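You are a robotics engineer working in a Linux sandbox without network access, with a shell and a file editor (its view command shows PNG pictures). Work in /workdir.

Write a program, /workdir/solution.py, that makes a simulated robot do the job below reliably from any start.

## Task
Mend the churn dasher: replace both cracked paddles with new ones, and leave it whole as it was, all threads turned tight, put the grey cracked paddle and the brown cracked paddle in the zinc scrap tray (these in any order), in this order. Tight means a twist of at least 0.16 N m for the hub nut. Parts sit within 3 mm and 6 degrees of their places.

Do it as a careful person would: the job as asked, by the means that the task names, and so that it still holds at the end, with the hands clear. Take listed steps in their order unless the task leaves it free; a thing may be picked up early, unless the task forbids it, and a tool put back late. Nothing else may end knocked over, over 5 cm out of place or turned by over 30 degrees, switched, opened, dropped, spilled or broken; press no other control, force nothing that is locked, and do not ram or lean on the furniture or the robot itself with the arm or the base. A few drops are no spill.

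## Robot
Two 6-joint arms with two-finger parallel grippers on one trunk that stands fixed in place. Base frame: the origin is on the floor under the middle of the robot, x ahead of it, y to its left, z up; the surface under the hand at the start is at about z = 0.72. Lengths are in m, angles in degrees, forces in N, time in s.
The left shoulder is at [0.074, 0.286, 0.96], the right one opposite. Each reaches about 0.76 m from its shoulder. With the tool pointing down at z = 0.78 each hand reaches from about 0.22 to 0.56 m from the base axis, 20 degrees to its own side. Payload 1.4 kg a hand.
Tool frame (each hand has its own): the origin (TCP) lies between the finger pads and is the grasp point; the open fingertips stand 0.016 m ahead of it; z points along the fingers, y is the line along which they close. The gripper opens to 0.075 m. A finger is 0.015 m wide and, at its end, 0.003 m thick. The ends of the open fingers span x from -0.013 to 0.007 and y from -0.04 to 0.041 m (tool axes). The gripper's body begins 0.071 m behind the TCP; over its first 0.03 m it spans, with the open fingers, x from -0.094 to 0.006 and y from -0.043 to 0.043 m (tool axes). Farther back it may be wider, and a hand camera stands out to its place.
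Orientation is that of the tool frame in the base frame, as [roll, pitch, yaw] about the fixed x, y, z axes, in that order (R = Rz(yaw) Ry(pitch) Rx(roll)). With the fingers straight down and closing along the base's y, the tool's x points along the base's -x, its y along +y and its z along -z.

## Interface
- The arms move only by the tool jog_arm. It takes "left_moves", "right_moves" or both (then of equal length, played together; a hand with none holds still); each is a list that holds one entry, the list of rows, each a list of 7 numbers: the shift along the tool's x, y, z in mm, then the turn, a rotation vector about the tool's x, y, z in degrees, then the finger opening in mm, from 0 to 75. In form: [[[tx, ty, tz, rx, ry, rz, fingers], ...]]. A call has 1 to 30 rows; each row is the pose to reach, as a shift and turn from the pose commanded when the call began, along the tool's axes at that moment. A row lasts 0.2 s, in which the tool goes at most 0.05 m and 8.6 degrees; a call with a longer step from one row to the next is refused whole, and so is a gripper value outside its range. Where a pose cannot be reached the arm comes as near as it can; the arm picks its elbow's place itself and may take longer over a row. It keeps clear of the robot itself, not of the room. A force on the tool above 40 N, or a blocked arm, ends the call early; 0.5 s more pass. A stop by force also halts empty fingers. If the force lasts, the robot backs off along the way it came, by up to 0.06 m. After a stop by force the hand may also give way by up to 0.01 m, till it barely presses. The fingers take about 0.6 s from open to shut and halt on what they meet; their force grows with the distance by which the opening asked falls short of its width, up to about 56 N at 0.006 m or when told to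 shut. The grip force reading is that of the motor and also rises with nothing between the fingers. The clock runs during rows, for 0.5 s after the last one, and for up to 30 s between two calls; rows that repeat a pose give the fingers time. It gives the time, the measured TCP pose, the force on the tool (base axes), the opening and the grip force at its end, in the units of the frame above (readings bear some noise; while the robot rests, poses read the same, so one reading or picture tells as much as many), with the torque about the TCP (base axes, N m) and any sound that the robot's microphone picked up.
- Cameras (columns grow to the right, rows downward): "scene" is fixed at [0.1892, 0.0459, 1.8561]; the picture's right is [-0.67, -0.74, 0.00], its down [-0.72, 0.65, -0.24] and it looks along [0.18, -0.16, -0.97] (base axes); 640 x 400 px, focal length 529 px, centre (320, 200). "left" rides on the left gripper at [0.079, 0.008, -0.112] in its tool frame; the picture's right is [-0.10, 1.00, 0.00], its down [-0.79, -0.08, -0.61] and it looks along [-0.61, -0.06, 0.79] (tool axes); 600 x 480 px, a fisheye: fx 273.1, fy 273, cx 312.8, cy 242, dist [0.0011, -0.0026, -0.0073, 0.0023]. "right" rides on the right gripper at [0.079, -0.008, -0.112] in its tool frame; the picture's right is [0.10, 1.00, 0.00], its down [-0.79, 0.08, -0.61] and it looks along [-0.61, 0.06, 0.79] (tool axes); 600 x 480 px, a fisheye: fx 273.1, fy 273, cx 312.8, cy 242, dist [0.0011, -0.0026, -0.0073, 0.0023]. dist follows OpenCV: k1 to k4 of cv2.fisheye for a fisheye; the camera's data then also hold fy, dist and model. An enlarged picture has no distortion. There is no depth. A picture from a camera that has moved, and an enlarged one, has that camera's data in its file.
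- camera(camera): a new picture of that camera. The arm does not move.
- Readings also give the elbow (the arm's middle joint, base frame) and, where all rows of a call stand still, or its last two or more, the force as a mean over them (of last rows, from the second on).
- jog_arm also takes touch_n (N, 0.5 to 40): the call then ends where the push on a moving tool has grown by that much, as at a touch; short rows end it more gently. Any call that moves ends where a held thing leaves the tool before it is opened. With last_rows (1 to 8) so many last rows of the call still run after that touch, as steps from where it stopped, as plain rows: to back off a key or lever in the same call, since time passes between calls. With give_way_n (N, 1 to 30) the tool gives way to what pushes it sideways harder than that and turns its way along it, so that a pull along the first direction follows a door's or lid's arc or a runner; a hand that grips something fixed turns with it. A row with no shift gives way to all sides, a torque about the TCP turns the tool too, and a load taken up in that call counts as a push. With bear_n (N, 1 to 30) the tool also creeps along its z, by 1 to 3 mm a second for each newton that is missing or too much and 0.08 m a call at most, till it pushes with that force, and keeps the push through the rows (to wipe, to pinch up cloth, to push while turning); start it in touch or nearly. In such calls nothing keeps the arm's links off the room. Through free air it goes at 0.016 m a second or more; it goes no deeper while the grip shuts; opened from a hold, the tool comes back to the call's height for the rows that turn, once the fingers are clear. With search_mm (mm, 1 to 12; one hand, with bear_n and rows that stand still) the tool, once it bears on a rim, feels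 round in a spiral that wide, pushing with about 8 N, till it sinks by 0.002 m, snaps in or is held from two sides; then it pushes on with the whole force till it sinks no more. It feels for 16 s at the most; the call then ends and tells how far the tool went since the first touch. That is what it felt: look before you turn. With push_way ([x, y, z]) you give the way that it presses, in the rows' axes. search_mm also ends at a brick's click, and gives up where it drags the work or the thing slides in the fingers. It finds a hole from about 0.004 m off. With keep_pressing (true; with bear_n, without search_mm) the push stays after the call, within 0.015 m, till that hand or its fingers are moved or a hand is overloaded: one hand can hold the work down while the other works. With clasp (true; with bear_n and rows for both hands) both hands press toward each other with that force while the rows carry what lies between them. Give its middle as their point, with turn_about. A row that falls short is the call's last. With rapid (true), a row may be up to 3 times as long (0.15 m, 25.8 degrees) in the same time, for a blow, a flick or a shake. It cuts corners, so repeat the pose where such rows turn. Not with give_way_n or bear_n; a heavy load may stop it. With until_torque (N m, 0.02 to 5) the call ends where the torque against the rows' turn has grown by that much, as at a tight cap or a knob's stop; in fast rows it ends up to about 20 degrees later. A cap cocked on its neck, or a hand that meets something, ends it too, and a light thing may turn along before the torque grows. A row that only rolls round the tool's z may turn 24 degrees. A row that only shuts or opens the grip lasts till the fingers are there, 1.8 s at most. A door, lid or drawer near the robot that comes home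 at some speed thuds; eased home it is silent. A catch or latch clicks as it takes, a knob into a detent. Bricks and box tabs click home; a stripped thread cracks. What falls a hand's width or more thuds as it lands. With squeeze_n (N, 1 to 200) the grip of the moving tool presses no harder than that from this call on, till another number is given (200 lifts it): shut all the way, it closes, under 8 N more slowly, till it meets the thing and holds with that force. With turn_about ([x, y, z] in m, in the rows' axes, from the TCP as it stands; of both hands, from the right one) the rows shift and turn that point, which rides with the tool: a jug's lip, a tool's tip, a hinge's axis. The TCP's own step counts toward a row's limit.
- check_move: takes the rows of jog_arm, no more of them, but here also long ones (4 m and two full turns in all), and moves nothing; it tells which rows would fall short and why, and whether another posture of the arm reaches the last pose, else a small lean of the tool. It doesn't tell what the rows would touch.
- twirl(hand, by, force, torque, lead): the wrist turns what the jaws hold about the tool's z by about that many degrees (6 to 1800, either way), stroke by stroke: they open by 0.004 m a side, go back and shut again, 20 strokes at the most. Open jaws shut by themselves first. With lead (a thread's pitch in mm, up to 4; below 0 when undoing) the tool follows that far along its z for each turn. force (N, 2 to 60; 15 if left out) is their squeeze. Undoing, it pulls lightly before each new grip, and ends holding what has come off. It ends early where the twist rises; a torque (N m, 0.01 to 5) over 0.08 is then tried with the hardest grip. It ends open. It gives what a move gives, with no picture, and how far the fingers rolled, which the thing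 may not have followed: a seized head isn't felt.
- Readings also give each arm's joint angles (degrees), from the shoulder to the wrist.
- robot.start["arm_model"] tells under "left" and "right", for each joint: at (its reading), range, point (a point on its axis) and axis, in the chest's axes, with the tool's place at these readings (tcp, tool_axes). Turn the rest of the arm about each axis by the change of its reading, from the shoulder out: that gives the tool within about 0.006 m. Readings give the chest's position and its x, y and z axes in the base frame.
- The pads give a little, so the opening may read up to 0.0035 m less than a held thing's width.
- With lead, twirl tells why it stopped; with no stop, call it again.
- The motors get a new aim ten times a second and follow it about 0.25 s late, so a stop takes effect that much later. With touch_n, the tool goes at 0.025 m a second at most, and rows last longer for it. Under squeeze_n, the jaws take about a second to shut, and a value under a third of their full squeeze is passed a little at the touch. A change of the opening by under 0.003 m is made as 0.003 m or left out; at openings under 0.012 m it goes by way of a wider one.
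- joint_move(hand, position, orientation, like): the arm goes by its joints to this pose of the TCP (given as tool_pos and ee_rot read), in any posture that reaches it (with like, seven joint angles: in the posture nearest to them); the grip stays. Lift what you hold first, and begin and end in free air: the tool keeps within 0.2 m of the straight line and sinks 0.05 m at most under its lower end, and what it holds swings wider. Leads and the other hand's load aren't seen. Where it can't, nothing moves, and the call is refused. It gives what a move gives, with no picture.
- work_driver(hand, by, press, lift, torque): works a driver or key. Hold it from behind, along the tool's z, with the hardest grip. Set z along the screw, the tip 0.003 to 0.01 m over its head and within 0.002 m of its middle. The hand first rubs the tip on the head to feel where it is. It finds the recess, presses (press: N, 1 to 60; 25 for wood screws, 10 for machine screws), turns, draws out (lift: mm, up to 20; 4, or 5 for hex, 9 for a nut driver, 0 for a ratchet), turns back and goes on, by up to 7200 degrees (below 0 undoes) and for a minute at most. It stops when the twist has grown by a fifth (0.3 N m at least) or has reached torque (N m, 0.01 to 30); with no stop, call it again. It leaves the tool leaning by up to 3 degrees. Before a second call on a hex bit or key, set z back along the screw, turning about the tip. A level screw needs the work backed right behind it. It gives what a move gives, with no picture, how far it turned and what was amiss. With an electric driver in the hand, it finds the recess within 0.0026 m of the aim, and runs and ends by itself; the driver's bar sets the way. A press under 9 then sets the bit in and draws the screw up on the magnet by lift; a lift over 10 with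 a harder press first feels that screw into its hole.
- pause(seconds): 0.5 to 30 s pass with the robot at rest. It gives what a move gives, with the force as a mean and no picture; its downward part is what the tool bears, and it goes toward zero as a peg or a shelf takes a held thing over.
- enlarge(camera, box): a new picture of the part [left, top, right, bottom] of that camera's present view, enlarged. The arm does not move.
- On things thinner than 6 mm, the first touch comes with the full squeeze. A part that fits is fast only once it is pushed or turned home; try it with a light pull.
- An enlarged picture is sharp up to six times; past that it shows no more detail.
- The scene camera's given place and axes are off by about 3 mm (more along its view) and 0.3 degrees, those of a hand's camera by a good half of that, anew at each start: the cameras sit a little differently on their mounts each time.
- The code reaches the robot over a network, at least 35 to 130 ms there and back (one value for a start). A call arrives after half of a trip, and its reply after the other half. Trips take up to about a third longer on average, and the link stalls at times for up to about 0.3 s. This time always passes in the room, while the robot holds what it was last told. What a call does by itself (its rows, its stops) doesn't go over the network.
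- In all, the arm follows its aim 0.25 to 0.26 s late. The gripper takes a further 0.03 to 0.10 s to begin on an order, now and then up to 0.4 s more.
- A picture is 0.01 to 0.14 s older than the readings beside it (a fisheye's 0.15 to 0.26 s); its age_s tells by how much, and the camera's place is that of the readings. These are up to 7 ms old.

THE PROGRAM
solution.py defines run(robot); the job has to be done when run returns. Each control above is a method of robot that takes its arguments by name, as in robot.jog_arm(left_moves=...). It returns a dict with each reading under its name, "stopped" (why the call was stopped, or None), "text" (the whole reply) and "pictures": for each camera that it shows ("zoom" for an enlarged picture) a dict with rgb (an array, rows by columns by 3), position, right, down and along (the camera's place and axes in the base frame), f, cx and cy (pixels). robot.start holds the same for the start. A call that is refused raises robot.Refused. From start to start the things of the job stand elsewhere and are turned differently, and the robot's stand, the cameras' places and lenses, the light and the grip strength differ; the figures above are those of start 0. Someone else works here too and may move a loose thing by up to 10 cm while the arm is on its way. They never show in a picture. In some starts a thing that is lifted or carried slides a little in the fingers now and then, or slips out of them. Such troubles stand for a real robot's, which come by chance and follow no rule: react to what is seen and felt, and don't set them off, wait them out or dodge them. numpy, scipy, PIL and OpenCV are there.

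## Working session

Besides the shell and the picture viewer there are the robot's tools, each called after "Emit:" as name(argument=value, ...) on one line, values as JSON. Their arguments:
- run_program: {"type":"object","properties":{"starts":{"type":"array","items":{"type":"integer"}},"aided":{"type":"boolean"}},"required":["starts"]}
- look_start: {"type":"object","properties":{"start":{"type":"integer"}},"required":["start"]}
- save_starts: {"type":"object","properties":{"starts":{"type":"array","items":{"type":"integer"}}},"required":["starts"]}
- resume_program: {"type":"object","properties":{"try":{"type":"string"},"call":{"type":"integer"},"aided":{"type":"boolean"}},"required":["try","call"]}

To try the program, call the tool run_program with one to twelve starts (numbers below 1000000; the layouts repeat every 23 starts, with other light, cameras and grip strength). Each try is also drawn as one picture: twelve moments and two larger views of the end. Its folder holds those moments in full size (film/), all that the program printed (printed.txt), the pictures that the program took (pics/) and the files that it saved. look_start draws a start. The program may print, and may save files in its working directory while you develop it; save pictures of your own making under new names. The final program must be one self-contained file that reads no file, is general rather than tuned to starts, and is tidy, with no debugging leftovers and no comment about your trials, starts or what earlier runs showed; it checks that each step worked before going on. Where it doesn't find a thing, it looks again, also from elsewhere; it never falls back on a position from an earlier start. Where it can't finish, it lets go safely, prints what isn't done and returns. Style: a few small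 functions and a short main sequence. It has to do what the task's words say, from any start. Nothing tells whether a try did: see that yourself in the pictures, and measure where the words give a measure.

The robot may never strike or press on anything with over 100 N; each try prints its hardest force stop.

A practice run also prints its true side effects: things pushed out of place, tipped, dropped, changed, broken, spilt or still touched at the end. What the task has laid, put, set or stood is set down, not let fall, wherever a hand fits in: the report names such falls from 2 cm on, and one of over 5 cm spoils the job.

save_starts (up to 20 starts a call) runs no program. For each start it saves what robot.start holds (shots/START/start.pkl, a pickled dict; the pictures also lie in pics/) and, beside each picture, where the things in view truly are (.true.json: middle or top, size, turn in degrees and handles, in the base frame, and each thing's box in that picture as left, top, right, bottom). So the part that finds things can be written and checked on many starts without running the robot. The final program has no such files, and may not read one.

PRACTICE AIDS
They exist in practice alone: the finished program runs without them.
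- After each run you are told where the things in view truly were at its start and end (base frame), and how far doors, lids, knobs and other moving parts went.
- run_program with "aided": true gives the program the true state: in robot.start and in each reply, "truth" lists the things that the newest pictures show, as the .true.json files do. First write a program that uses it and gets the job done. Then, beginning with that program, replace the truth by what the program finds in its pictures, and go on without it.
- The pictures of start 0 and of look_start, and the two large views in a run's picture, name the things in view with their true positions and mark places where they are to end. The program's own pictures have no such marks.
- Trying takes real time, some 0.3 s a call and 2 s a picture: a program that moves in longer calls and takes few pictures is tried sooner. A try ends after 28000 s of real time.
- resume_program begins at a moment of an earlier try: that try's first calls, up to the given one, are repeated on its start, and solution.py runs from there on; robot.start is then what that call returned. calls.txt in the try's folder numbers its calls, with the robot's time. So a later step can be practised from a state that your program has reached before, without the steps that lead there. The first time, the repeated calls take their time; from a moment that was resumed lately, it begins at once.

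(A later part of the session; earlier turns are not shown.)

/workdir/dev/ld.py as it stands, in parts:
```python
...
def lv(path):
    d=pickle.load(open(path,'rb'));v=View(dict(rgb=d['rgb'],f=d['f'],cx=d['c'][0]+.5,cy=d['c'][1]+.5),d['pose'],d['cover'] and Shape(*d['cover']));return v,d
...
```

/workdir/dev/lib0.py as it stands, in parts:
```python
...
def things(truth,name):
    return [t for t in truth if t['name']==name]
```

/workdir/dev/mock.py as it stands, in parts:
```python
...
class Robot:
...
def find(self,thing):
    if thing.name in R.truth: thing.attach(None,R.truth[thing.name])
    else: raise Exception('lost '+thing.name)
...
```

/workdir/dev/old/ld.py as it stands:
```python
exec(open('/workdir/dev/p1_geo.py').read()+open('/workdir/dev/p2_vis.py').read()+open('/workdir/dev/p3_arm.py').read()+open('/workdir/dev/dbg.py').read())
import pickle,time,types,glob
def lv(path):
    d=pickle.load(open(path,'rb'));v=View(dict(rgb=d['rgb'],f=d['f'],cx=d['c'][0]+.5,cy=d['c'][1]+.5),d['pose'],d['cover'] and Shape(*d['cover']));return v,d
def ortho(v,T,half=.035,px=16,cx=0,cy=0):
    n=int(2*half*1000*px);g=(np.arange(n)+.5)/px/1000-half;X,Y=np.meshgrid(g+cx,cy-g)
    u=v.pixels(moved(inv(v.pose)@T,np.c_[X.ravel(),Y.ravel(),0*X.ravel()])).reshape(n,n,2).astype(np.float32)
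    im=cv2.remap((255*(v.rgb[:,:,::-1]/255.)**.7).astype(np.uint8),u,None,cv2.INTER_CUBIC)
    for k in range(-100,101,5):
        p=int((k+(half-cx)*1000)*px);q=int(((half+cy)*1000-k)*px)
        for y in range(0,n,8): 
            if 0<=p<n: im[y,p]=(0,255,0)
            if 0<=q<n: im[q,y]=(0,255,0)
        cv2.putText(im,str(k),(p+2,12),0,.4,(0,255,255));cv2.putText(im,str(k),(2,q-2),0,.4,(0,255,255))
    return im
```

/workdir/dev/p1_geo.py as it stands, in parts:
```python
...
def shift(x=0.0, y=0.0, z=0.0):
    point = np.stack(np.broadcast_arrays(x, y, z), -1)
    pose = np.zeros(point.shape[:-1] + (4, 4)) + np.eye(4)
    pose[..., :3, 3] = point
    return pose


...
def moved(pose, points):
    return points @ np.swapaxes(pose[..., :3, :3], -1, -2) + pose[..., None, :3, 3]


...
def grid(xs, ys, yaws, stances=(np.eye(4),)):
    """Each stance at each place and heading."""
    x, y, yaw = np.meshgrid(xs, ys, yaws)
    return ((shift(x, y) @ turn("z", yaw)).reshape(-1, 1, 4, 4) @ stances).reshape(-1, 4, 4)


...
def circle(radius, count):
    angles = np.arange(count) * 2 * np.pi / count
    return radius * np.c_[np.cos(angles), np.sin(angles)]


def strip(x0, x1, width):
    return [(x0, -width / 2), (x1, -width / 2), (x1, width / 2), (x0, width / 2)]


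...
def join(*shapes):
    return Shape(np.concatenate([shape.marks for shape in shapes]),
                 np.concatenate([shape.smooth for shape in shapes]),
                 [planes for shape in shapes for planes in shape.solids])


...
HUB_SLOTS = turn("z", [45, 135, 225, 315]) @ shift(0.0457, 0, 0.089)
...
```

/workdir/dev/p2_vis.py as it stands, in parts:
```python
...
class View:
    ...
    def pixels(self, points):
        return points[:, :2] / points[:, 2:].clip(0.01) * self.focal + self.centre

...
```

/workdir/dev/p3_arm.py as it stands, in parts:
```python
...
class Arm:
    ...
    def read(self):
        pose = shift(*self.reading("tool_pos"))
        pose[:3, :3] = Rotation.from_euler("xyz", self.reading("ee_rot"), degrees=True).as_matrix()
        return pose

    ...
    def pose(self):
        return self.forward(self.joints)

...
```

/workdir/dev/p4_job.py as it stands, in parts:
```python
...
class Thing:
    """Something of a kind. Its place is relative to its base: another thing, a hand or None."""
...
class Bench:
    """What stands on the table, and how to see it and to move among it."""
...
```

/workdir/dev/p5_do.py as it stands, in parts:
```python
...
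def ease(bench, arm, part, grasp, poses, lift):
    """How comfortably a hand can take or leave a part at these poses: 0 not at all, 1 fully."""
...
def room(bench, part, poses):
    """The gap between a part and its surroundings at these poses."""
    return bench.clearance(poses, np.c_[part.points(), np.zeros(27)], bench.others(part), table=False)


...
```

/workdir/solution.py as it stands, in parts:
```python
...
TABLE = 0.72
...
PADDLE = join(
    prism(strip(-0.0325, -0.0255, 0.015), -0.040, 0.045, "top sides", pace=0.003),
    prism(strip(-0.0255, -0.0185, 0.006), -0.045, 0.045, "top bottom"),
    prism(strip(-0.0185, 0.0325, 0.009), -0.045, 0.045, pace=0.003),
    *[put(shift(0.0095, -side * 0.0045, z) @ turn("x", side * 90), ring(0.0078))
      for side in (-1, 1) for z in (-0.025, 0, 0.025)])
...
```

```bash
cd /workdir; cat dev/p5_do.py
```

```text
# ---------------------------------------------------------------- moving parts

Leg = namedtuple("Leg", "arm grasp twin goals worth last")


def rise(bench, part, base):
    """How far a part has to be raised to come free of a base."""
    return 0.11 if base is bench.hub and part.kind is PADDLE else 0.045 if base else 0.03


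def ease(bench, arm, part, grasp, poses, lift):
    """How comfortably a hand can take or leave a part at these poses: 0 not at all, 1 fully."""
    hands = poses @ grasp.pose
    result = (arm.margin(hands) - 7) / 15
    for way in (lambda hand: shift(z=lift) @ hand, lambda hand: hand @ BACK):
        some = result > 0
        result[some] = np.minimum(result[some], (arm.margin(way(hands[some])) - 5) / 10)
    balls, obstacles = hand_balls(grasp.opening), bench.others(part)
    for way, enough in ((np.eye(4), 0.008), (BACK, 0.02)):
        some = result > 0
        result[some] = np.minimum(result[some], bench.clearance(hands[some] @ way, balls, obstacles) / enough)
    return result.clip(0, 1) * (1 - grasp.cost)


def room(bench, part, poses):
    """The gap between a part and its surroundings at these poses."""
    return bench.clearance(poses, np.c_[part.points(), np.zeros(27)], bench.others(part), table=False)


def free_spots(bench, part, aside):
    """Poses on the table with room around them, and how good each is."""
    spots = shift(z=TABLE) @ grid(np.arange(0.27, 0.6, 0.035), np.arange(-0.455, 0.46, 0.035),
                                  np.arange(0, 360, 30), part.kind.stances)
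    worth = ((room(bench, part, spots) - 0.025) / 0.05).clip(0, 1)
    if aside:
        worth *= (0.3 + 2.5 * abs(spots[:, 1, 3])).clip(0, 1)
    return spots[worth > 0], worth[worth > 0]


def plan(bench, part, base, goals, worth, aside=False):
    """The first leg of the way to one of the goals that takes the fewest grasps."""
    holds = list(product(bench.arms, part.kind.grasps))
    if part.base in bench.arms:
        held = Grasp(inv(part.place), 75 if part.base.holds > 0.02 else 36, part.base.holds, 0)
        firsts = [(part.base, held, np.eye(4), 1)]
    else:
        twins = part.kind.twins
        eases = [ease(bench, arm, part, grasp, part.pose @ twins, rise(bench, part, part.base))
                 for arm, grasp in holds]
        firsts = [(*hold, twins[each.argmax()], each.max()) for hold, each in zip(holds, eases) if each.max() > 0]
    lift = rise(bench, part, base)
    for depth in range(4):
        values = [first * (ease(bench, arm, part, grasp, goals, lift) * worth).max(initial=0)
                  for arm, grasp, _, first in firsts]
        if max(values, default=0) > 0 and (depth or not aside):
            return Leg(*firsts[np.argmax(values)][:3], goals, worth, depth == 0)
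        onward = np.array([(ease(bench, arm, part, grasp, goals, lift) * worth).max(initial=0)
                           for arm, grasp in holds])
        goals, worth = free_spots(bench, part, aside)
        lift = rise(bench, part, None)
        worth = worth * np.max([value * ease(bench, arm, part, grasp, goals, lift)
                                for (arm, grasp), value in zip(holds, onward) if value > 0] or [0], axis=0)
        goals, worth = goals[worth > 0], worth[worth > 0]
    raise Trouble(f"no hand can move the {part.name} to its place")


def confirm(bench, arm, thing):
    """Looks at a thing and at what carries it, and searches for whichever is not there."""
    if thing.base and thing.base is not bench.tray:
        confirm(bench, arm, thing.base)
    if not bench.look(arm, thing, 0.004 if thing.base else 0.02):
        thing.lost = True
        raise Trouble(f"the {thing.name} is not where it was")


def pick(bench, part, leg):
    arm, grasp, lift = leg.arm, leg.grasp, rise(bench, part, part.base)
    before = part.pose
    bench.travel(arm, before @ leg.twin @ grasp.pose @ BACK, grasp.opening)
    confirm(bench, arm, part)
    if not alike(before, part.pose, 0.012, 12):
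        raise Trouble(f"the {part.name} has been moved")
    pose = part.pose @ leg.twin
    arm.move(pose @ grasp.pose @ shift(z=-0.025), tries=1)
    arm.move(pose @ grasp.pose)
    if abs(arm.fingers(0) - grasp.width) > 0.005:
        arm.fingers(grasp.opening)
        arm.push(arm.pose @ BACK)
        raise Trouble(f"the fingers missed the {part.name}")
    take(arm, part, pose, grasp)
    arm.push(shift(z=lift) @ arm.pose)
    bench.inspect(arm, part)


def take(arm, part, pose, grasp):
    """Notes that a part is held: the fingers have centred it, but it may lie off within their plane."""
    slip = to_vector(inv(arm.pose) @ pose @ grasp.pose) * (1, 0, 1, 0, 1, 0)
    part.attach(arm, arm.pose @ to_pose(slip) @ inv(grasp.pose))
    arm.holds = arm.reading("opening")


def release(arm, part, base, opening):
    part.attach(base, part.pose)
    arm.fingers(opening)
    arm.push(arm.pose @ BACK, 0.1)


def choose(bench, part, leg, base):
    """The goal that suits the way the part is held best, a near one before a far one."""
    grasp = leg.grasp._replace(pose=inv(part.place))
    values = ease(bench, leg.arm, part, grasp, leg.goals, rise(bench, part, base)) * leg.worth
    distances, angles = apart(part.pose, leg.goals)
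    if values.max() <= 0:
        raise Trouble(f"the {part.name} is held the wrong way")
    return leg.goals[np.argmax(values / (1 + distances + angles / 900))]


def set_down(bench, part, leg, base):
    """Puts a held part on the table or into the tray."""
    arm, goal = leg.arm, choose(bench, part, leg, base)
    bench.travel(arm, shift(z=rise(bench, part, base)) @ goal @ inv(part.place))
    bench.inspect(arm, part)
    arm.move(shift(z=0.006) @ goal @ inv(part.place), tries=1)
    arm.move(shift(z=-0.001) @ goal @ inv(part.place), 0.03, 0.0025)
    release(arm, part, base, leg.grasp.opening)
    part.attach(base, shift(*part.pose[:2, 3] - goal[:2, 3]) @ goal)
    confirm(bench, arm, part)


def mate(bench, part, leg):
    """Lowers a held part into its slot or onto the stud."""
    arm, hub = leg.arm, bench.hub
    place = inv(hub.pose) @ choose(bench, part, leg, hub)
    entry, inset = (0.0903, 0.0903) if part.kind is PADDLE else (STUD_TOP - HUB_TOP, STUD_TOP - HUB_TOP - THREAD)

    def hand(depth):
        return hub.pose @ shift(z=entry - depth) @ place @ inv(part.place)

    def depth():
        return entry - (inv(hub.pose) @ part.pose)[2, 3] + place[2, 3]

    bench.travel(arm, hand(-0.022))
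    confirm(bench, arm, hub)
    for attempt in range(4):
        arm.move(hand(-0.012), tries=1)
        bench.inspect(arm, part)
        arm.move(hand(-0.004), 0.03, 0.001)
        arm.push(hand(0.016), 0.03)
        if depth() < 0.004:
            way = (-arm.pose[2, :3]).tolist()
            arm.play(arm.command[None], bear_n=6, search_mm=5, push_way=way)
            arm.command, arm.lag = arm.read(), np.zeros(6)
        if depth() > 0.004:
            break
    else:
        arm.move(hand(-0.022), tries=1)
        raise Trouble(f"the {part.name} does not go in")
    for extra in (0.003, 0.012, 0.022):
        if depth() < inset - 0.002:
            arm.push(hand(inset + extra))
    release(arm, part, hub, leg.grasp.opening)
    part.place = shift(z=entry - inset) @ place
    confirm(bench, arm, part)


def advance(bench, part, base, goals, worth=1, aside=False):
    """Moves a part one grasp nearer to its goals; tells whether it has arrived."""
    leg = plan(bench, part, base, goals, worth, aside)
    if part.base not in bench.arms:
        pick(bench, part, leg)
    if leg.last and base is bench.hub:
        mate(bench, part, leg)
    else:
        set_down(bench, part, leg, base if leg.last else None)
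    return leg.last or aside


def persist(bench, step, *args):
    """Repeats a step until it reports that it is done, finding again whatever gets lost."""
    problem = Trouble("it takes too many grasps")
    for _ in range(9):
        try:
            for thing in bench.things:
                if thing.base in bench.arms and not thing.base.holds:
                    thing.attach(None, thing.pose)
                    thing.lost = True
                if thing.lost:
                    bench.find(thing)
            if step(bench, *args):
                return
        except Trouble as trouble:
            problem = trouble
    raise problem


# ---------------------------------------------------------------- the nut

def stroke_path(bench):
    """The arm, its grasp, and its poses for the longest anticlockwise stroke on the seated nut."""
    seat = bench.hub.pose @ NUT_SEAT
    for half, arm, lean in product(range(105, 25, -5), bench.arms, (18, 24, 12, 30)):
        x, y, _ = moved(inv(seat), arm.shoulder[None])[0]
        yaws = np.degrees(np.arctan2(y, x)) + np.linspace(-half, half, int(np.ceil(half / 11.7)) + 1)
        hands = seat @ turn("z", yaws) @ nut_grasp(lean)
        if arm.margin(shift(z=[[0], [0.02]]) @ hands).min() > 4:
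            return arm, NUT.grasps[1]._replace(pose=nut_grasp(lean)), hands, half / 180 * NUT_PITCH
    raise Trouble("no hand can turn the nut")


def nut_height(bench, arm):
    """How far the nut stands above its seat."""
    nut, seat = bench.nut, bench.hub.pose @ NUT_SEAT
    view = arm.view(moved(seat @ shift(z=[0, 0.016]), NUT.shape.marks[::5, 0]).reshape(-1, 3), bench.cover(nut))
    fit = max((view.fit(NUT.shape, seat @ shift(z=z), spread((0.001, 0.001, 0.003), 1), (12, 8, 6, 4, 3, 2, 2, 1.5))
               for z in (0, 0.004, 0.008, 0.012)), key=lambda fit: fit.score)
    if fit.score < 0.25:
        nut.lost = True
        raise Trouble("the nut is not on its stud")
    height = (inv(seat) @ fit.pose)[2, 3]
    nut.place = shift(z=height) @ NUT_SEAT
    return height


def reach_nut(bench, arm, hands):
    """Brings the open fingers around the nut at the start of a stroke; gives the nut's height."""
    middle = hands[len(hands) // 2]
    bench.travel(arm, middle @ shift(z=-0.04), 60)
    confirm(bench, arm, bench.hub)
    height = nut_height(bench, arm)
    arm.move(shift(z=height + 0.002) @ middle, tries=1)
    return height


def stroke(arm, hands, height, lift, **options):
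    """Turns the open hand back to the first pose, grips the nut there and turns it through the others."""
    joints = arm.inverse(shift(z=height) @ hands)
    here = abs(joints[:, 5] - arm.joints[5]).argmin()
    arm.follow(joints[here::-1], 60, rapid=True)
    if apart(arm.pose, shift(z=height) @ hands[0])[0] > 0.004:
        arm.move(shift(z=height) @ hands[0], tries=1)
    else:
        arm.lag = arm.lag + 0.7 * (joints[0] - arm.joints)
    start = arm.pose[2, 3]
    aims = arm.inverse(shift(z=height + lift * np.linspace(0, 2, len(hands)).clip(0, 1)) @ hands)
    aims = arm.forward(aims - arm.offsets)
    aims[0] = arm.command
    stopped = arm.play(aims, 27, rapid=True, **options)
    if abs(arm.reading("opening") - 0.0305) > 0.002:
        arm.fingers(75)
        arm.push(arm.pose @ BACK)
        raise Trouble("the fingers lost the nut")
    return arm.pose[2, 3] - start, stopped


def unscrew(bench):
    """Undoes the nut and lifts it off the stud."""
    arm, grasp, hands, gain = stroke_path(bench)
    height = reach_nut(bench, arm, hands)
    for _ in range(int(1.6 * THREAD / gain)):
        risen, _ = stroke(arm, hands, height, 0.016 if height + 2 * gain > THREAD else 0.003)
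        if risen > 0.005:
            take(arm, bench.nut, arm.pose @ inv(grasp.pose), grasp)
            arm.fingers(0)
            arm.holds = grasp.width
            arm.push(shift(z=0.018) @ hands[-1])
            bench.travel(arm, shift(z=0.035) @ hands[-2] @ shift(z=-0.005))
            bench.inspect(arm, bench.nut)
            return
        height = min(THREAD, height + gain)
    raise Trouble("the nut does not come off")


def tighten(bench):
    """Runs the nut down and tightens it, reading the twist against that of the free-running nut."""
    arm, grasp, hands, gain = stroke_path(bench)
    hands, twists = hands[::-1], []
    height = reach_nut(bench, arm, hands)
    for _ in range(int(1.4 * THREAD / gain)):
        _, stopped = stroke(arm, hands, max(height, 0), -0.005, until_torque=0.25)
        height -= gain
        if stopped or height < -0.0015:
            break
        twists.append(arm.reading("ft_torque")[2])
    arm.fingers(60)
    height = reach_nut(bench, arm, hands)
    if height > 0.0012:
        return False
    arm.move(hands[len(hands) // 2])
    arm.fingers(0)
    free, pose, tight = np.median(twists or [0.15]), arm.pose, 0
    axis = shift(*bench.hub.pose[:2, 3])
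    for angle in range(8, 70, 4):
        arm.push(axis @ turn("z", -angle) @ inv(axis) @ pose)
        if arm.reading("ft_torque")[2] > free + 0.33:
            tight = True
            break
    arm.fingers(60)
    arm.push(arm.pose @ BACK)
    return tight


# ---------------------------------------------------------------- the steps

def colour(view, shape, pose, points):
    """The colour of the middling one of these points, on a log scale."""
    pixels = view.pixels(moved(inv(view.pose) @ pose, points)).round().astype(int)
    x, y = pixels.clip(0, view.size - 1).T
    return np.median(view.image[y, x], axis=0)


def study(bench, thing, sides):
    """Looks at the dasher or the rest from several sides, which calibrates the arm beside it."""
    arm, views = bench.arms[int(thing.pose[1, 3] > 0)], []
    top = moved(thing.pose, bench.shape(thing).marks[:, 0])[:, 2].max()
    for side in sides:
        bench.overlook(arm, np.r_[thing.pose[:2, 3], top + 0.05], side)
        views.append(bench.look(arm, thing, 0.03, (-8, -4, 0, 4, 8, 176, 180, 184)[:8 if thing is bench.rest else 5]))
        if not views[-1]:
            thing.lost = True
            raise Trouble(f"the {thing.name} is not where it was")
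    return views


def pick_out_cracked(bench):
    """The two fitted paddles whose colour differs most from the hub's wood."""
    views, hub = study(bench, bench.hub, (-55, 0, 55)), bench.hub
    strip_ = np.c_[np.linspace(-0.012, 0.028, 21), np.zeros(21), np.full(21, 0.045)]
    tones = np.mean([[colour(view, None, paddle.pose, strip_) for paddle in bench.fitted] for view in views], 0)
    oddness = norm(tones - tones[tones[:, 0].argmax()], axis=1)
    bench.cracked = [bench.fitted[k] for k in np.argsort(-oddness)[:2]]
    bench.slots = [paddle.place for paddle in bench.cracked]
    for paddle in bench.cracked:
        paddle.name = "cracked paddle"
    return True


def nut_goals(bench):
    return bench.hub.pose @ NUT_SEAT @ NUT.twins


def take_off_nut(bench):
    if bench.nut.base is bench.hub:
        unscrew(bench)
    return not bench.nut.base or advance(bench, bench.nut, bench.hub, nut_goals(bench), aside=True)


def tray_goals(bench, paddle):
    """Poses for a paddle flat in the tray, best toward its ends, which leaves room for the other."""
    places = TRAY_FLOOR @ grid(np.linspace(-0.055, 0.055, 12), np.linspace(-0.03, 0.03, 7),
                               np.arange(0, 360, 15), PADDLE.stances[1:])
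    goals = bench.tray.pose @ places
    worth = ((room(bench, paddle, goals) - 0.004) / 0.006).clip(0, 1) * (0.1 + abs(places[:, 0, 3]) / 0.06)
    return goals[worth > 0], worth[worth > 0]


def take_out(bench, paddle):
    return not paddle.base or advance(bench, paddle, bench.tray, *tray_goals(bench, paddle), aside=True)


def fit_new(bench, paddle, slot):
    if paddle.base is bench.rest and bench.rest.anchor is None:
        study(bench, bench.rest, (-45, 45))
    return advance(bench, paddle, bench.hub, (bench.hub.pose @ slot)[None])


def screw_on_nut(bench):
    if bench.nut.base is not bench.hub and not advance(bench, bench.nut, bench.hub, nut_goals(bench)):
        return False
    return tighten(bench)


def scrap(bench, paddle):
    return advance(bench, paddle, bench.tray, *tray_goals(bench, paddle))


def run(robot):
    bench = Bench(robot)
    for arm in bench.arms:
        arm.go_home()
    persist(bench, pick_out_cracked)
    persist(bench, take_off_nut)
    for paddle in bench.cracked:
        persist(bench, take_out, paddle)
    for paddle, slot in zip(bench.new, bench.slots):
        persist(bench, fit_new, paddle, slot)
    persist(bench, screw_on_nut)
    for paddle in bench.cracked[::-1]:
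        persist(bench, scrap, paddle)
    for arm in bench.arms:
        bench.travel(arm, arm.home)
```

```bash
cd /workdir; cat dev/mock.py; cat dev/dbg.py; cat dev/build.sh; cat dev/x0.py dev/embed.py
```

```text
# kinematic dry run: truth in place of vision, to test planning on all layouts
for _f in ('p1_geo','p2_vis','p3_arm','p4_job','p5_do'):
    exec(compile(open('/workdir/dev/%s.py'%_f).read(),_f+'.py','exec'))
import pickle,json,glob,sys,time,types
np.set_printoptions(precision=3,suppress=True,linewidth=170)
def fmt(T):
    e=Rotation.from_matrix(T[:3,:3]).as_euler('xyz',degrees=True); return '[%.0f %.0f %.0f|%.0f %.0f %.0f]'%(*T[:3,3]*1e3,*e)
V='-v' in sys.argv
class Robot:
    class Refused(Exception): pass
    def __init__(s,st):
        s.start=pickle.load(open(f'/workdir/shots/{st}/start.pkl','rb'));s.s={k:v for k,v in s.start.items() if k!='pictures'};s.t=0;s.calls=0;s.pics=0;s.minclear=1;s.minmargin=99;s.turns=THREAD;s.h=0
        T=[t for f in glob.glob(f'/workdir/shots/{st}/pics/*.true.json') for t in json.load(open(f))['things']];s.truth={}
        for t in T:
            n={'hub nut':'dasher'}.get(t['name'],t['name'])
            if n in('dasher','scrap tray','paddle rest'): s.truth[n]=shift(*t.get('centre',t.get('top'))[:2],TABLE)@turn('z',t['yaw']+(90 if n=='paddle rest' else 0))
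        if 'paddle rest' not in s.truth:
            P={tuple(t['centre']):t['yaw'] for t in T if t['name']=='paddle' and t['centre'][1]>0};s.truth['paddle rest']=shift(*np.mean(list(P),0)[:2],TABLE)@turn('z',list(P.values())[0])
    def set(s,h,T):
        s.s[h+'_tool_pos']=T[:3,3].tolist();s.s[h+'_ee_rot']=Rotation.from_matrix(T[:3,:3]).as_euler('xyz',degrees=True).tolist()
    def joint_move(s,hand,position,orientation):
        s.s[hand+'_tool_pos']=position;s.s[hand+'_ee_rot']=orientation;s.t+=3;return dict(s.s,stopped=None)
    def jog_arm(s,rapid=False,until_torque=None,**k):
        h='left' if 'left_moves' in k else 'right';rows=k[h+'_moves'][0];a=[a for a in B.arms if a.side==h][0];assert 0<len(rows)<=30
        C=a.command;P=np.array([C]+[C@to_pose(np.array(r[:6])*np.repeat([1e-3,np.pi/180],3)) for r in rows]);d,g=apart(P[:-1],P[1:]);f=3 if rapid else 1
        assert d.max()<=.05*f and g.max()<=8.6*f,(d,g)
        s.minmargin=min(s.minmargin,a.margin(P).min())
        if rapid and rows[-1][6] not in(27,) and sys._getframe(3).f_code.co_name=='swing':
            c=B.clearance(P,B.balls(a,rows[-1][6] or 1000*s.s[h+'_opening']),B.others(a)).min()
            if c<s.minclear: s.minclear=c;s.where=sys._getframe(5).f_code.co_name
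        op=rows[-1][6];stop=None;E=P[-1];s.s[h+'_ft_torque']=[0,0,.1]
        if op==27:
            op=30.5;dy=(a.inverse(P[-1])-a.inverse(P[0]))[5]
            s.h-=dy/360*NUT_PITCH
            if s.h<THREAD: E=shift(z=P[0][2,3]-E[2,3])@E
            if s.h<0: s.h=0;stop='torque'
            s.h=min(s.h,THREAD)
        elif op==0:
            fr=sys._getframe(1);op=1000*s.s[h+'_opening']
            while fr and 'grasp' not in fr.f_locals: fr=fr.f_back
            if fr and not a.holds: op=1000*fr.f_locals['grasp'].width
            if fr and fr.f_code.co_name=='tighten': s.s[h+'_ft_torque']=[0,0,.5]
        s.s[h+'_opening']=op/1000;s.set(h,E);s.t+=.2*len(rows)+.62;s.calls+=1
        return dict(s.s,stopped=stop)
def find(self,thing):
    if thing.name in R.truth: thing.attach(None,R.truth[thing.name])
    else: raise Exception('lost '+thing.name)
def look(self,arm,thing,*a):
    R.pics+=1;thing.anchor=1;return True
def inspect(*a): R.pics+=1
Bench.find,Bench.look,Bench.inspect=find,look,inspect
def nut_height(bench,arm): R.pics+=1;bench.nut.place=shift(z=R.h)@NUT_SEAT;return R.h
def pick_out_cracked(bench):
    study(bench,bench.hub,(-55,0,55));bench.cracked=sorted(bench.fitted,key=lambda p:p.pose[0,3])[:2];bench.slots=[p.place for p in bench.cracked]
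    for p in bench.cracked: p.name='cracked'
    return True
_init=Bench.__init__
def init(s,r):
    global B;_init(s,r);B=s
Bench.__init__=init
_adv,_choose,_T=advance,choose,Trouble.__init__
def choose(bench,part,leg,base):
    g=_choose(bench,part,leg,base);v=ease(bench,leg.arm,part,leg.grasp._replace(pose=inv(part.place)),g[None],rise(bench,part,base))[0]
    R.legs+='%s%s%d '%(part.name[:2],leg.arm.side[0].upper(),min(9,v*10))
    if V: print('   ',part.name,leg.arm.side,'w',leg.grasp.width,'lean %.0f'%np.degrees(np.arcsin((g@inv(part.place))[2,0])),fmt(g),leg.last,'ease %.2f'%v,leg.arm.inverse(g@inv(part.place)).round(0))
    return g
def tinit(s,*a): _T(s,*a);R.legs+='!(%s) '%a
Trouble.__init__=tinit
if __name__=='__main__':
  for st in [int(a) for a in sys.argv[1:] if a.isdigit()] or range(23):
    R=Robot(st);R.legs='';t0=time.time()
    try: run(R);ok='ok'
    except Trouble as e: ok='FAIL'
    print(st,ok,'t %.0f calls %d pics %d cpu %.1f clear %.0f(%s) margin %.0f'%(R.t,R.calls,R.pics,time.time()-t0,R.minclear*1e3,R.where,R.minmargin),R.legs[:260],flush=True)


import pickle as _pk, time as _time, os as _os
np.set_printoptions(precision=4,suppress=True,linewidth=170)
_LOG=open('dev.txt','w'); _T0=_time.time()
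def L(*a):
    print(*a,file=_LOG,flush=True)
def draw(view,items,z=1.5):
    im=cv2.resize((255*(view.rgb[:,:,::-1]/255.)**.6).astype(np.uint8),None,fx=z,fy=z,interpolation=cv2.INTER_CUBIC)
    for (s,T),col in zip(items,[(0,255,0),(0,255,255),(255,0,255),(255,255,0)]*5):
        for a in view.project(view.marks(s,T),T)[1]: cv2.circle(im,tuple(np.round(((a+.5)*z-.5)*8).astype(int)),7,col,-1,cv2.LINE_AA,3)
    return im
def fmt(T):
    e=Rotation.from_matrix(T[:3,:3]).as_euler('xyz',degrees=True); return '[%.1f %.1f %.1f | %.1f %.1f %.1f]'%(*T[:3,3]*1e3,*e)
def fv(T):
    v=to_vector(T); return '(%.1f %.1f %.1f | %.1f %.1f %.1f)'%(*v[:3]*1e3,*np.degrees(v[3:]))
def tru(state,name,near=None):
    t=[t for t in state.get('truth',[]) if name in t['name'] and 'centre' in t and 'rest' not in t['name']]
    if near is not None and t: t=[min(t,key=lambda t:norm(np.array(t['centre'])-near))]
    return [(x['centre'],x['yaw'],x['tilt']) for x in t]
def show(a,tag=''):
    s=a.state; L(tag,'t',s['time_s'],fmt(a.pose()),'F',a.reading('force'),'M',a.reading('ft_torque'),'op',a.reading('opening'),a.reading('grip_force'),'q',a.joints(),s['stopped'] or '',s.get('sound',''))
_N=[0]
def keep(view,tag,**k):
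    _N[0]+=1; _pk.dump(dict(rgb=view.rgb,f=view.focal,c=view.centre,pose=view.pose,cover=view.cover and tuple(view.cover),**k),open('v%03d_%s.pkl'%(_N[0],tag),'wb'))
#!/bin/sh
cd /workdir/dev; cat p1_geo.py p2_vis.py p3_arm.py "$@" > ../solution.py; python3 -m py_compile ../solution.py && echo built


def box_points(shape, pose):
    return moved(pose, shape.marks[:, 0])

def see(arm, shape, W, tag='hub', cal=True):
    v = arm.view(box_points(shape, W))
    A = adjoint(inv(W) @ arm.pose()); first = len(arm.sights) < 1
    pr = A @ (spread(.005, 4) if first else spread(.003, 1.5)) @ A.T
    c = v.search(shape, [turn('z', heading(W) + d) for d in ((-8, -4, 0, 4, 8) if first else (-3, 0, 3))], [W[:2, 3]], .05 if first else .03, keep=5)
    f = max((v.fit(shape, p, pr) for p in c + [W]), key=lambda f: f.score)
    keep(v, tag, fit=f.pose, hand=arm.pose())
    cv2.imwrite('o%03d_%s.jpg' % (_N[0], tag), draw(v, [(shape, f.pose)]))
    P = arm.calibrate(W, v, f) if cal and f.score > .45 else f.pose
    L('see', tag, round(f.score, 2), 'before', fv(inv(W) @ f.pose), 'after', fv(inv(W) @ P), arm.offsets.round(1))
    return P

def snap(arm, points, tag):
    v = arm.view(points); keep(v, tag, hand=arm.pose()); return v

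def aims_for(arm, poses):
    return [p @ inv(arm.error(arm.inverse(p, .5))) for p in poses]

def save(tag, *arms, **k):
    _pk.dump(dict(arms={a.side: {n: v for n, v in a.__dict__.items() if n not in ('robot', 'state', 'sights')} | dict(sights=[tuple(s) for s in a.sights]) for a in arms}, **k), open('ck_%s.pkl' % tag, 'wb'))
    L('CHECKPOINT', tag, arms[0].state['time_s'])

DASHER = join(HUB, put(NUT_SEAT, NUT), *[put(s, PADDLE) for s in SLOTS])
import sys,base64,pickle,zlib
d=pickle.load(open(sys.argv[1],'rb'))
for a in d['arms'].values(): a['lens']={k:(v if k!='rgb' else v.shape) for k,v in a['lens'].items()}
open('/workdir/dev/ck.py','w').write('''
import base64,zlib
CK=_pk.loads(zlib.decompress(base64.b64decode(%r)))
def restore(robot):
    state=dict(robot.start);arms=[]
    for s in ('left','right'):
        a=Arm.__new__(Arm);a.__dict__.update(CK['arms'][s]);a.robot,a.state=robot,state
        a.lens['rgb']=np.zeros(a.lens['rgb'],np.uint8);a.sights=[Sight(*x) for x in a.sights];arms.append(a)
    state.update(robot.pause(seconds=.5))
    for a in arms: a.aim=a.read()
    return state,*arms
'''%base64.b64encode(zlib.compress(pickle.dumps(d))))
```

View /workdir/start0/pics/000_scene.png

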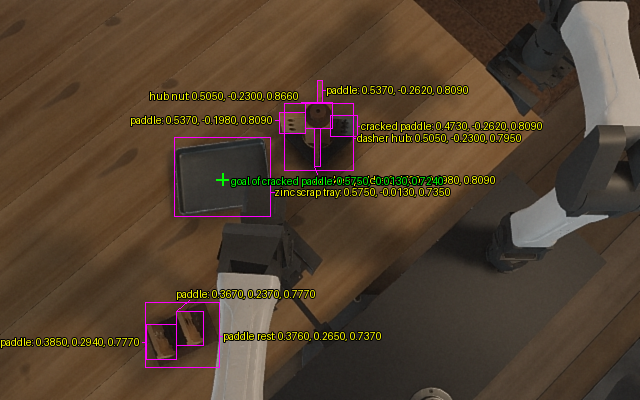

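```bash
cd /workdir/dev; time python3 mock.py 2>&1 | sed 's/!(it takes too many grasps) //g' | cut -c1-220
```

```text
0 ok t 366 calls 181 pics 64 cpu 3.3 clear 2(unscrew) margin 6 huR9 crR9 crR9 neL9 neR7 neL9 neR7 huR9 !(it takes too many gras
1 ok t 342 calls 170 pics 60 cpu 2.8 clear -0(reach_nut) margin 10 huR9 crR9 crR9 neL9 neR7 neL9 neR7 huR9 !(it takes too many gras
2 ok t 355 calls 172 pics 60 cpu 2.0 clear 0(reach_nut) margin 7 huR9 crR9 crR9 neL9 neR7 neL9 neR7 huR9 !(it takes too many gras
3 ok t 374 calls 183 pics 64 cpu 3.2 clear 2(unscrew) margin 11 huR9 crR9 crR9 neL9 neR8 neL9 neR8 huR9 !(it takes too many gras
4 ok t 377 calls 183 pics 64 cpu 4.2 clear 2(reach_nut) margin 11 huR9 crR9 crR9 neL9 neR7 neL9 neR7 huR9 !(it takes too many gras
5 FAIL t 321 calls 158 pics 56 cpu 8.1 clear 2(unscrew) margin 6 huR9 crR9 crR9 neL9 neR7 neL9 neR7 huR9 !(it takes too many gras
6 ok t 349 calls 170 pics 60 cpu 2.0 clear 2(reach_nut) margin 7 huR9 crR9 crR9 neL9 neR7 neL9 neR7 huR9 !(it takes too many gras
7 ok t 347 calls 170 pics 60 cpu 1.8 clear 2(unscrew) margin 6 huR9 crR9 crR9 neL9 neR7 neL9 neR7 huR9 !(it takes too many gras
8 FAIL t 318 calls 158 pics 56 cpu 8.4 clear 2(unscrew) margin 6 huR9 crR9 crR9 neL9 neR7 neL9 neR7 huR9 !(it takes too many gras
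9 ok t 352 calls 172 pics 60 cpu 2.9 clear 2(unscrew) margin 11 huR9 crR9 crR9 neL9 neR8 neL9 neR8 huR9 !(it takes too many gras
10 ok t 352 calls 170 pics 60 cpu 2.9 clear 2(unscrew) margin 11 huR9 crR9 crR9 neL9 neR7 neL9 neR7 huR9 !(it takes too many gras
11 FAIL t 337 calls 174 pics 56 cpu 7.6 clear 2(reach_nut) margin 4 huR9 crR9 crR9 neL9 neR7 neL9 neR7 huR9 !(it takes too many gras
12 FAIL t 324 calls 160 pics 56 cpu 6.6 clear 2(unscrew) margin 11 huR9 crR9 crR9 neL9 neR8 neL9 neR8 huR9 !(it takes too many gras
13 FAIL t 348 calls 165 pics 56 cpu 9.1 clear 2(reach_nut) margin 4 huR9 crL7 crR9 neL9 neR7 neL9 neR7 huR9 !(it takes too many gras
14 FAIL t 325 calls 158 pics 56 cpu 9.4 clear 2(unscrew) margin 3 huR9 crR9 crR9 neL8 neR7 neL9 neR7 huR9 !(it takes too many gras
15 FAIL t 347 calls 165 pics 56 cpu 8.7 clear 2(reach_nut) margin 4 huR9 crL7 crR9 neL9 neR7 neL9 neR7 huR9 !(it takes too many gras
16 FAIL t 320 calls 158 pics 56 cpu 8.7 clear 2(reach_nut) margin 11 huR9 crR9 crR9 neL9 neR8 neL9 neR8 huR9 !(it takes too many gras
17 ok t 372 calls 187 pics 60 cpu 1.8 clear 2(unscrew) margin 4 huR9 crR9 crR9 neL9 neR7 neL9 neR7 huR9 !(it takes too many gras
18 ok t 348 calls 170 pics 60 cpu 1.7 clear 2(reach_nut) margin 7 huR9 crR9 crR9 neL9 neR8 neL9 neR8 huR9 !(it takes too many gras
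19 ok t 351 calls 170 pics 60 cpu 1.8 clear 2(unscrew) margin 11 huR9 crR9 crR9 neL9 neR7 neL9 neR8 huR9 !(it takes too many gras
20 FAIL t 332 calls 162 pics 56 cpu 5.5 clear 2(reach_nut) margin 4 huR9 crR8 crR9 neL9 neR7 neL9 neR8 huR9 !(it takes too many gras
21 ok t 368 calls 181 pics 64 cpu 2.1 clear 2(unscrew) margin 11 huR9 crR9 crR9 neL9 neR8 neL9 neR8 huR9 !(it takes too many gras
22 FAIL t 336 calls 164 pics 56 cpu 5.4 clear 2(reach_nut) margin 4 huR9 crR8 crR9 neL9 neR7 neL9 neR8 huR9 !(it takes too many gras
real	1m51.172s
user	1m49.389s
sys	0m1.864s
```

```bash
cd /workdir/dev; cat > t10.py <<'E'
import sys; sys.argv=['x']
exec(open('/workdir/dev/mock.py').read().split("if __name__")[0])
ims=[]
for st in range(23):
    R=Robot(st);R.legs='';b=Bench(R)
    for t in (b.hub,b.rest,b.tray): b.find(t)
    p=Thing('c',PADDLE,shift(.3,-.45,TABLE+.045));b.things.append(p)
    places = TRAY_FLOOR @ grid(np.linspace(-0.06, 0.06, 25), np.linspace(-0.035, 0.035, 15),np.arange(0, 360, 15), PADDLE.stances[1:])
    g=b.tray.pose@places;ok=room(b,p,g)>.004;g=g[ok]
    im=np.full((300,300,3),255,np.uint8);c=b.tray.pose[:2,3]
    px=lambda q:tuple(int(v) for v in (150-(q[1]-c[1])*1100,150-(q[0]-c[0])*1100))
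    cs=moved(b.tray.pose,np.array([(x,y,0) for x,y in strip(-.095,.095,.14)]))
    for k in range(4): cv2.line(im,px(cs[k]),px(cs[k-1]),(0,0,0))
    out=[]
    for arm,col,dx in zip(b.arms,((0,0,255),(255,0,0)),(0,2)):
        v=np.max([ease(b,arm,p,gr,g,.03) for gr in PADDLE.grasps[10:]],0)
        for q,w in sorted(zip(g,v),key=lambda e:e[1]):
            if w>0: x,y=px(q[:2,3]);cv2.circle(im,(x+dx,y),1 if w<.35 else 2,col,-1)
        out.append((arm.side,(v>0).sum(),round(v.max(),2)))
    cv2.putText(im,'%d %.2f %.2f'%(st,*c),(5,15),0,.5,(0,0,0));ims.append(im);print(st,out)
ims.append(ims[0]*0)
cv2.imwrite('/workdir/v/tray.png',np.vstack([np.hstack(ims[k:k+6]) for k in range(0,24,6)]))
E
time python3 t10.py
```

```text
0 [('right', np.int64(891), np.float64(0.7)), ('left', np.int64(840), np.float64(0.7))]
1 [('right', np.int64(1756), np.float64(0.7)), ('left', np.int64(0), np.float64(0.0))]
2 [('right', np.int64(2531), np.float64(0.7)), ('left', np.int64(824), np.float64(0.7))]
3 [('right', np.int64(3802), np.float64(0.7)), ('left', np.int64(3695), np.float64(0.7))]
4 [('right', np.int64(2958), np.float64(0.7)), ('left', np.int64(2242), np.float64(0.7))]
5 [('right', np.int64(1740), np.float64(0.7)), ('left', np.int64(1906), np.float64(0.7))]
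6 [('right', np.int64(2694), np.float64(0.7)), ('left', np.int64(2415), np.float64(0.7))]
7 [('right', np.int64(775), np.float64(0.7)), ('left', np.int64(1387), np.float64(0.7))]
8 [('right', np.int64(1032), np.float64(0.7)), ('left', np.int64(154), np.float64(0.7))]
9 [('right', np.int64(3037), np.float64(0.7)), ('left', np.int64(3678), np.float64(0.7))]
10 [('right', np.int64(2615), np.float64(0.7)), ('left', np.int64(3608), np.float64(0.7))]
11 [('right', np.int64(3015), np.float64(0.7)), ('left', np.int64(2243), np.float64(0.7))]
12 [('right', np.int64(2804), np.float64(0.7)), ('left', np.int64(3607), np.float64(0.7))]
13 [('right', np.int64(0), np.float64(0.0)), ('left', np.int64(721), np.float64(0.7))]
14 [('right', np.int64(1932), np.float64(0.7)), ('left', np.int64(2932), np.float64(0.7))]
15 [('right', np.int64(0), np.float64(0.0)), ('left', np.int64(284), np.float64(0.7))]
16 [('right', np.int64(4053), np.float64(0.7)), ('left', np.int64(3053), np.float64(0.7))]
17 [('right', np.int64(3085), np.float64(0.7)), ('left', np.int64(1496), np.float64(0.7))]
18 [('right', np.int64(2575), np.float64(0.7)), ('left', np.int64(2329), np.float64(0.7))]
19 [('right', np.int64(1088), np.float64(0.7)), ('left', np.int64(2494), np.float64(0.7))]
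20 [('right', np.int64(1204), np.float64(0.7)), ('left', np.int64(2883), np.float64(0.7))]
21 [('right', np.int64(1854), np.float64(0.7)), ('left', np.int64(3176), np.float64(0.7))]
22 [('right', np.int64(1572), np.float64(0.7)), ('left', np.int64(3030), np.float64(0.7))]
real	0m13.990s
user	0m13.509s
sys	0m0.294s
```

View /workdir/v/tray.png

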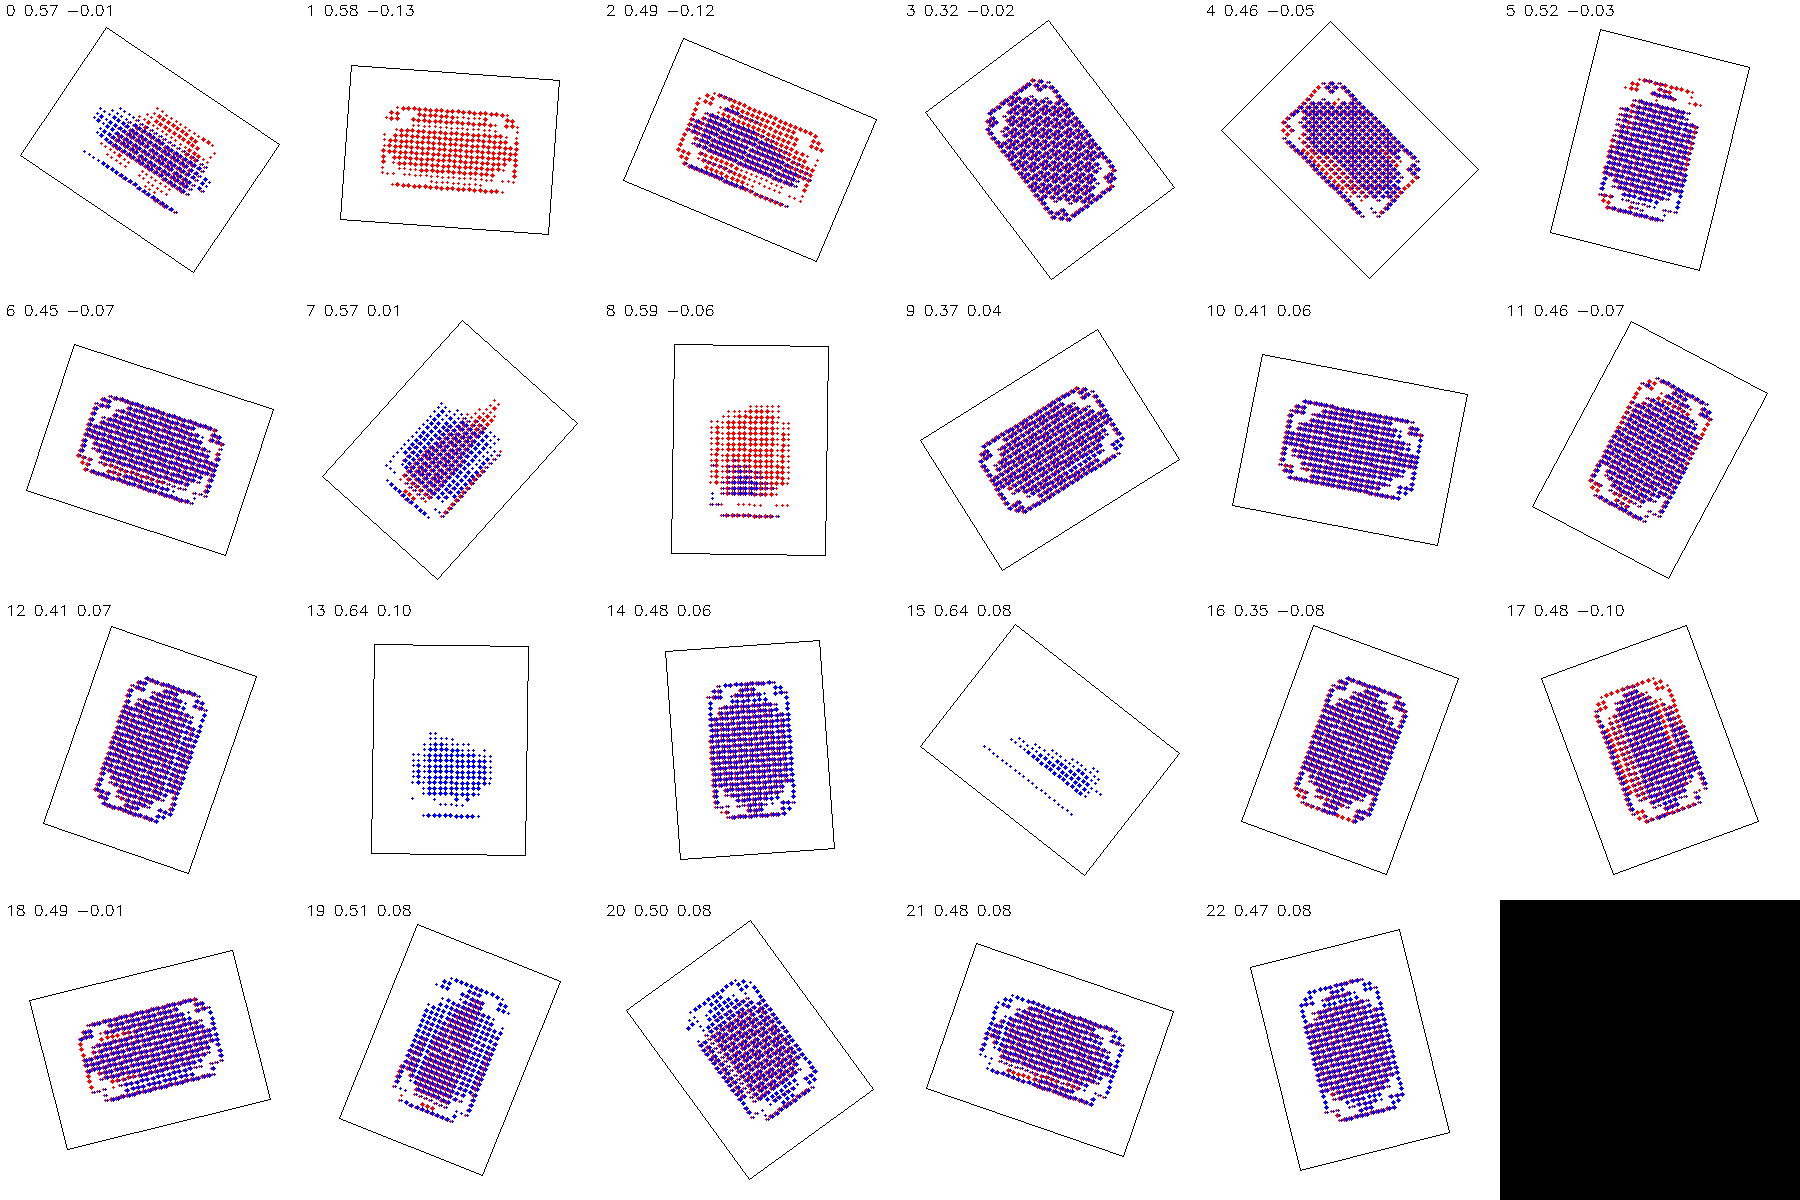

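```bash
cd /workdir; ls runs; ls runs/009_start3 | head -50; ls runs/009_start3/pics | head -20; ls runs/009_start3/pics | wc -l; head -12 runs/009_start3/calls.txt | cut -c1-200; f=$(ls runs/009_start3/pics/*zoom*.json | head -1); cat $f; du -sh runs; df -h /workdir | tail -1; cat dev/ld.py
```

```text
003_start13
003_start18
004_start3
005_start3
006_start3
007_start3
008_start1
008_start11
008_start13
008_start19
008_start21
008_start6
009_start11
009_start3
010_start3
calls.txt
ck_off.pkl
dev.txt
film
film.png
o001_hub.jpg
o002_hub.jpg
o003_hub.jpg
pics
printed.txt
solution.py
v001_hub.pkl
v002_hub.pkl
v003_hub.pkl
v004_side.pkl
v005_side.pkl
v006_side.pkl
v007_held.pkl
000_left.json
000_left.png
000_right.json
000_right.png
000_scene.json
000_scene.png
004_zoom.json
004_zoom.png
006_zoom.json
006_zoom.png
009_zoom.json
009_zoom.png
019_zoom.json
019_zoom.png
065_zoom.json
065_zoom.png
068_zoom.json
068_zoom.png
069_zoom.json
069_zoom.png
20
1 2.2 s jog_arm
2 5.2 s jog_arm
3 5.2 s enlarge
4 8.5 s jog_arm
5 8.5 s enlarge
6 14.0 s jog_arm
7 14.1 s enlarge
8 18.4 s jog_arm
9 20.3 s jog_arm
10 21.7 s jog_arm
11 22.4 s jog_arm
12 23.2 s jog_arm
{"position": [0.3201, -0.2407, 1.0201], "right": [-0.096, 0.9949, -0.0291], "down": [0.5382, 0.0765, 0.8393], "along": [0.8373, 0.0649, -0.5429], "f": 690.1, "cx": 266.5, "cy": 683.8, "age_s": 0.227}202M	runs
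/dev/vda        252G  1.9G   80G   3% /
for _f in ('p1_geo','p2_vis','p3_arm','p4_job','dbg'):
    exec(compile(open('/workdir/dev/%s.py'%_f).read(),_f+'.py','exec'))
import pickle,time,types,glob
def lv(path):
    d=pickle.load(open(path,'rb'));v=View(dict(rgb=d['rgb'],f=d['f'],cx=d['c'][0]+.5,cy=d['c'][1]+.5),d['pose'],d['cover'] and Shape(*d['cover']));return v,d
def ortho(v,T,half=.035,px=16,cx=0,cy=0):
    n=int(2*half*1000*px);g=(np.arange(n)+.5)/px/1000-half;X,Y=np.meshgrid(g+cx,cy-g)
    u=v.pixels(moved(inv(v.pose)@T,np.c_[X.ravel(),Y.ravel(),0*X.ravel()])).reshape(n,n,2).astype(np.float32)
    im=cv2.remap((255*(v.rgb[:,:,::-1]/255.)**.7).astype(np.uint8),u,None,cv2.INTER_CUBIC)
    for k in range(-100,101,5):
        p=int((k+(half-cx)*1000)*px);q=int(((half+cy)*1000-k)*px)
        for y in range(0,n,8): 
            if 0<=p<n: im[y,p]=(0,255,0)
            if 0<=q<n: im[q,y]=(0,255,0)
        cv2.putText(im,str(k),(p+2,12),0,.4,(0,255,255));cv2.putText(im,str(k),(2,q-2),0,.4,(0,255,255))
    return im
```

```bash
cd /workdir/dev; cat > t11.py <<'E'
exec(open('ld.py').read())
ims=[]
for d in sorted(glob.glob('/workdir/runs/*')):
    fs=sorted(glob.glob(d+'/v*_hub.pkl'))
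    for f in fs[:4]:
        v,k=lv(f)
        if 'fit' not in k: continue
        P=k['fit'];out=[]
        for s in HUB_SLOTS:
            T=P@s
            pts=np.c_[np.linspace(-0.012, 0.028, 21), np.zeros(21), np.full(21, 0.045)]
            px=v.pixels(moved(inv(v.pose)@T,pts)).round().astype(int);x,y=px.clip(0,v.size-1).T
            out.append((round(T[0,3]-P[0,3],2),round(T[1,3]-P[1,3],2),np.exp(np.median(v.image[y,x],0)).round().astype(int)))
        print(f[14:],' | '.join('%s %s %s'%o for o in sorted(out,key=lambda o:o[:2])))
        if f==fs[0]: ims.append(cv2.resize(v.rgb[:,:,::-1],(400,400)))
ims+= [ims[0]*0]*(-len(ims)%4)
cv2.imwrite('/workdir/v/col.png',np.vstack([np.hstack(ims[k:k+4]) for k in range(0,len(ims),4)]))
E
python3 t11.py
```

```text
009_start11/v001_hub.pkl -0.03 -0.03 [111 100  89] | -0.02 0.04 [81 58 45] | 0.04 -0.03 [160 122  86] | 0.04 0.03 [153 113  77]
009_start11/v002_hub.pkl -0.03 -0.03 [107  97  87] | -0.03 0.03 [102  72  53] | 0.03 -0.03 [144 106  72] | 0.03 0.03 [110  83  60]
009_start11/v003_hub.pkl -0.03 -0.03 [109  98  88] | -0.03 0.03 [104  73  53] | 0.03 -0.03 [156 118  82] | 0.03 0.03 [115  86  62]
009_start3/v001_hub.pkl -0.04 -0.03 [100  91  84] | -0.04 0.03 [86 62 49] | 0.03 -0.03 [154 118  88] | 0.03 0.03 [156 117  84]
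009_start3/v002_hub.pkl -0.03 -0.03 [100  91  84] | -0.03 0.03 [86 65 55] | 0.03 -0.03 [144 109  77] | 0.03 0.03 [145 109  80]
009_start3/v003_hub.pkl -0.03 -0.03 [93 84 77] | -0.03 0.03 [86 59 45] | 0.03 -0.03 [141 106  77] | 0.03 0.03 [122  93  70]
```

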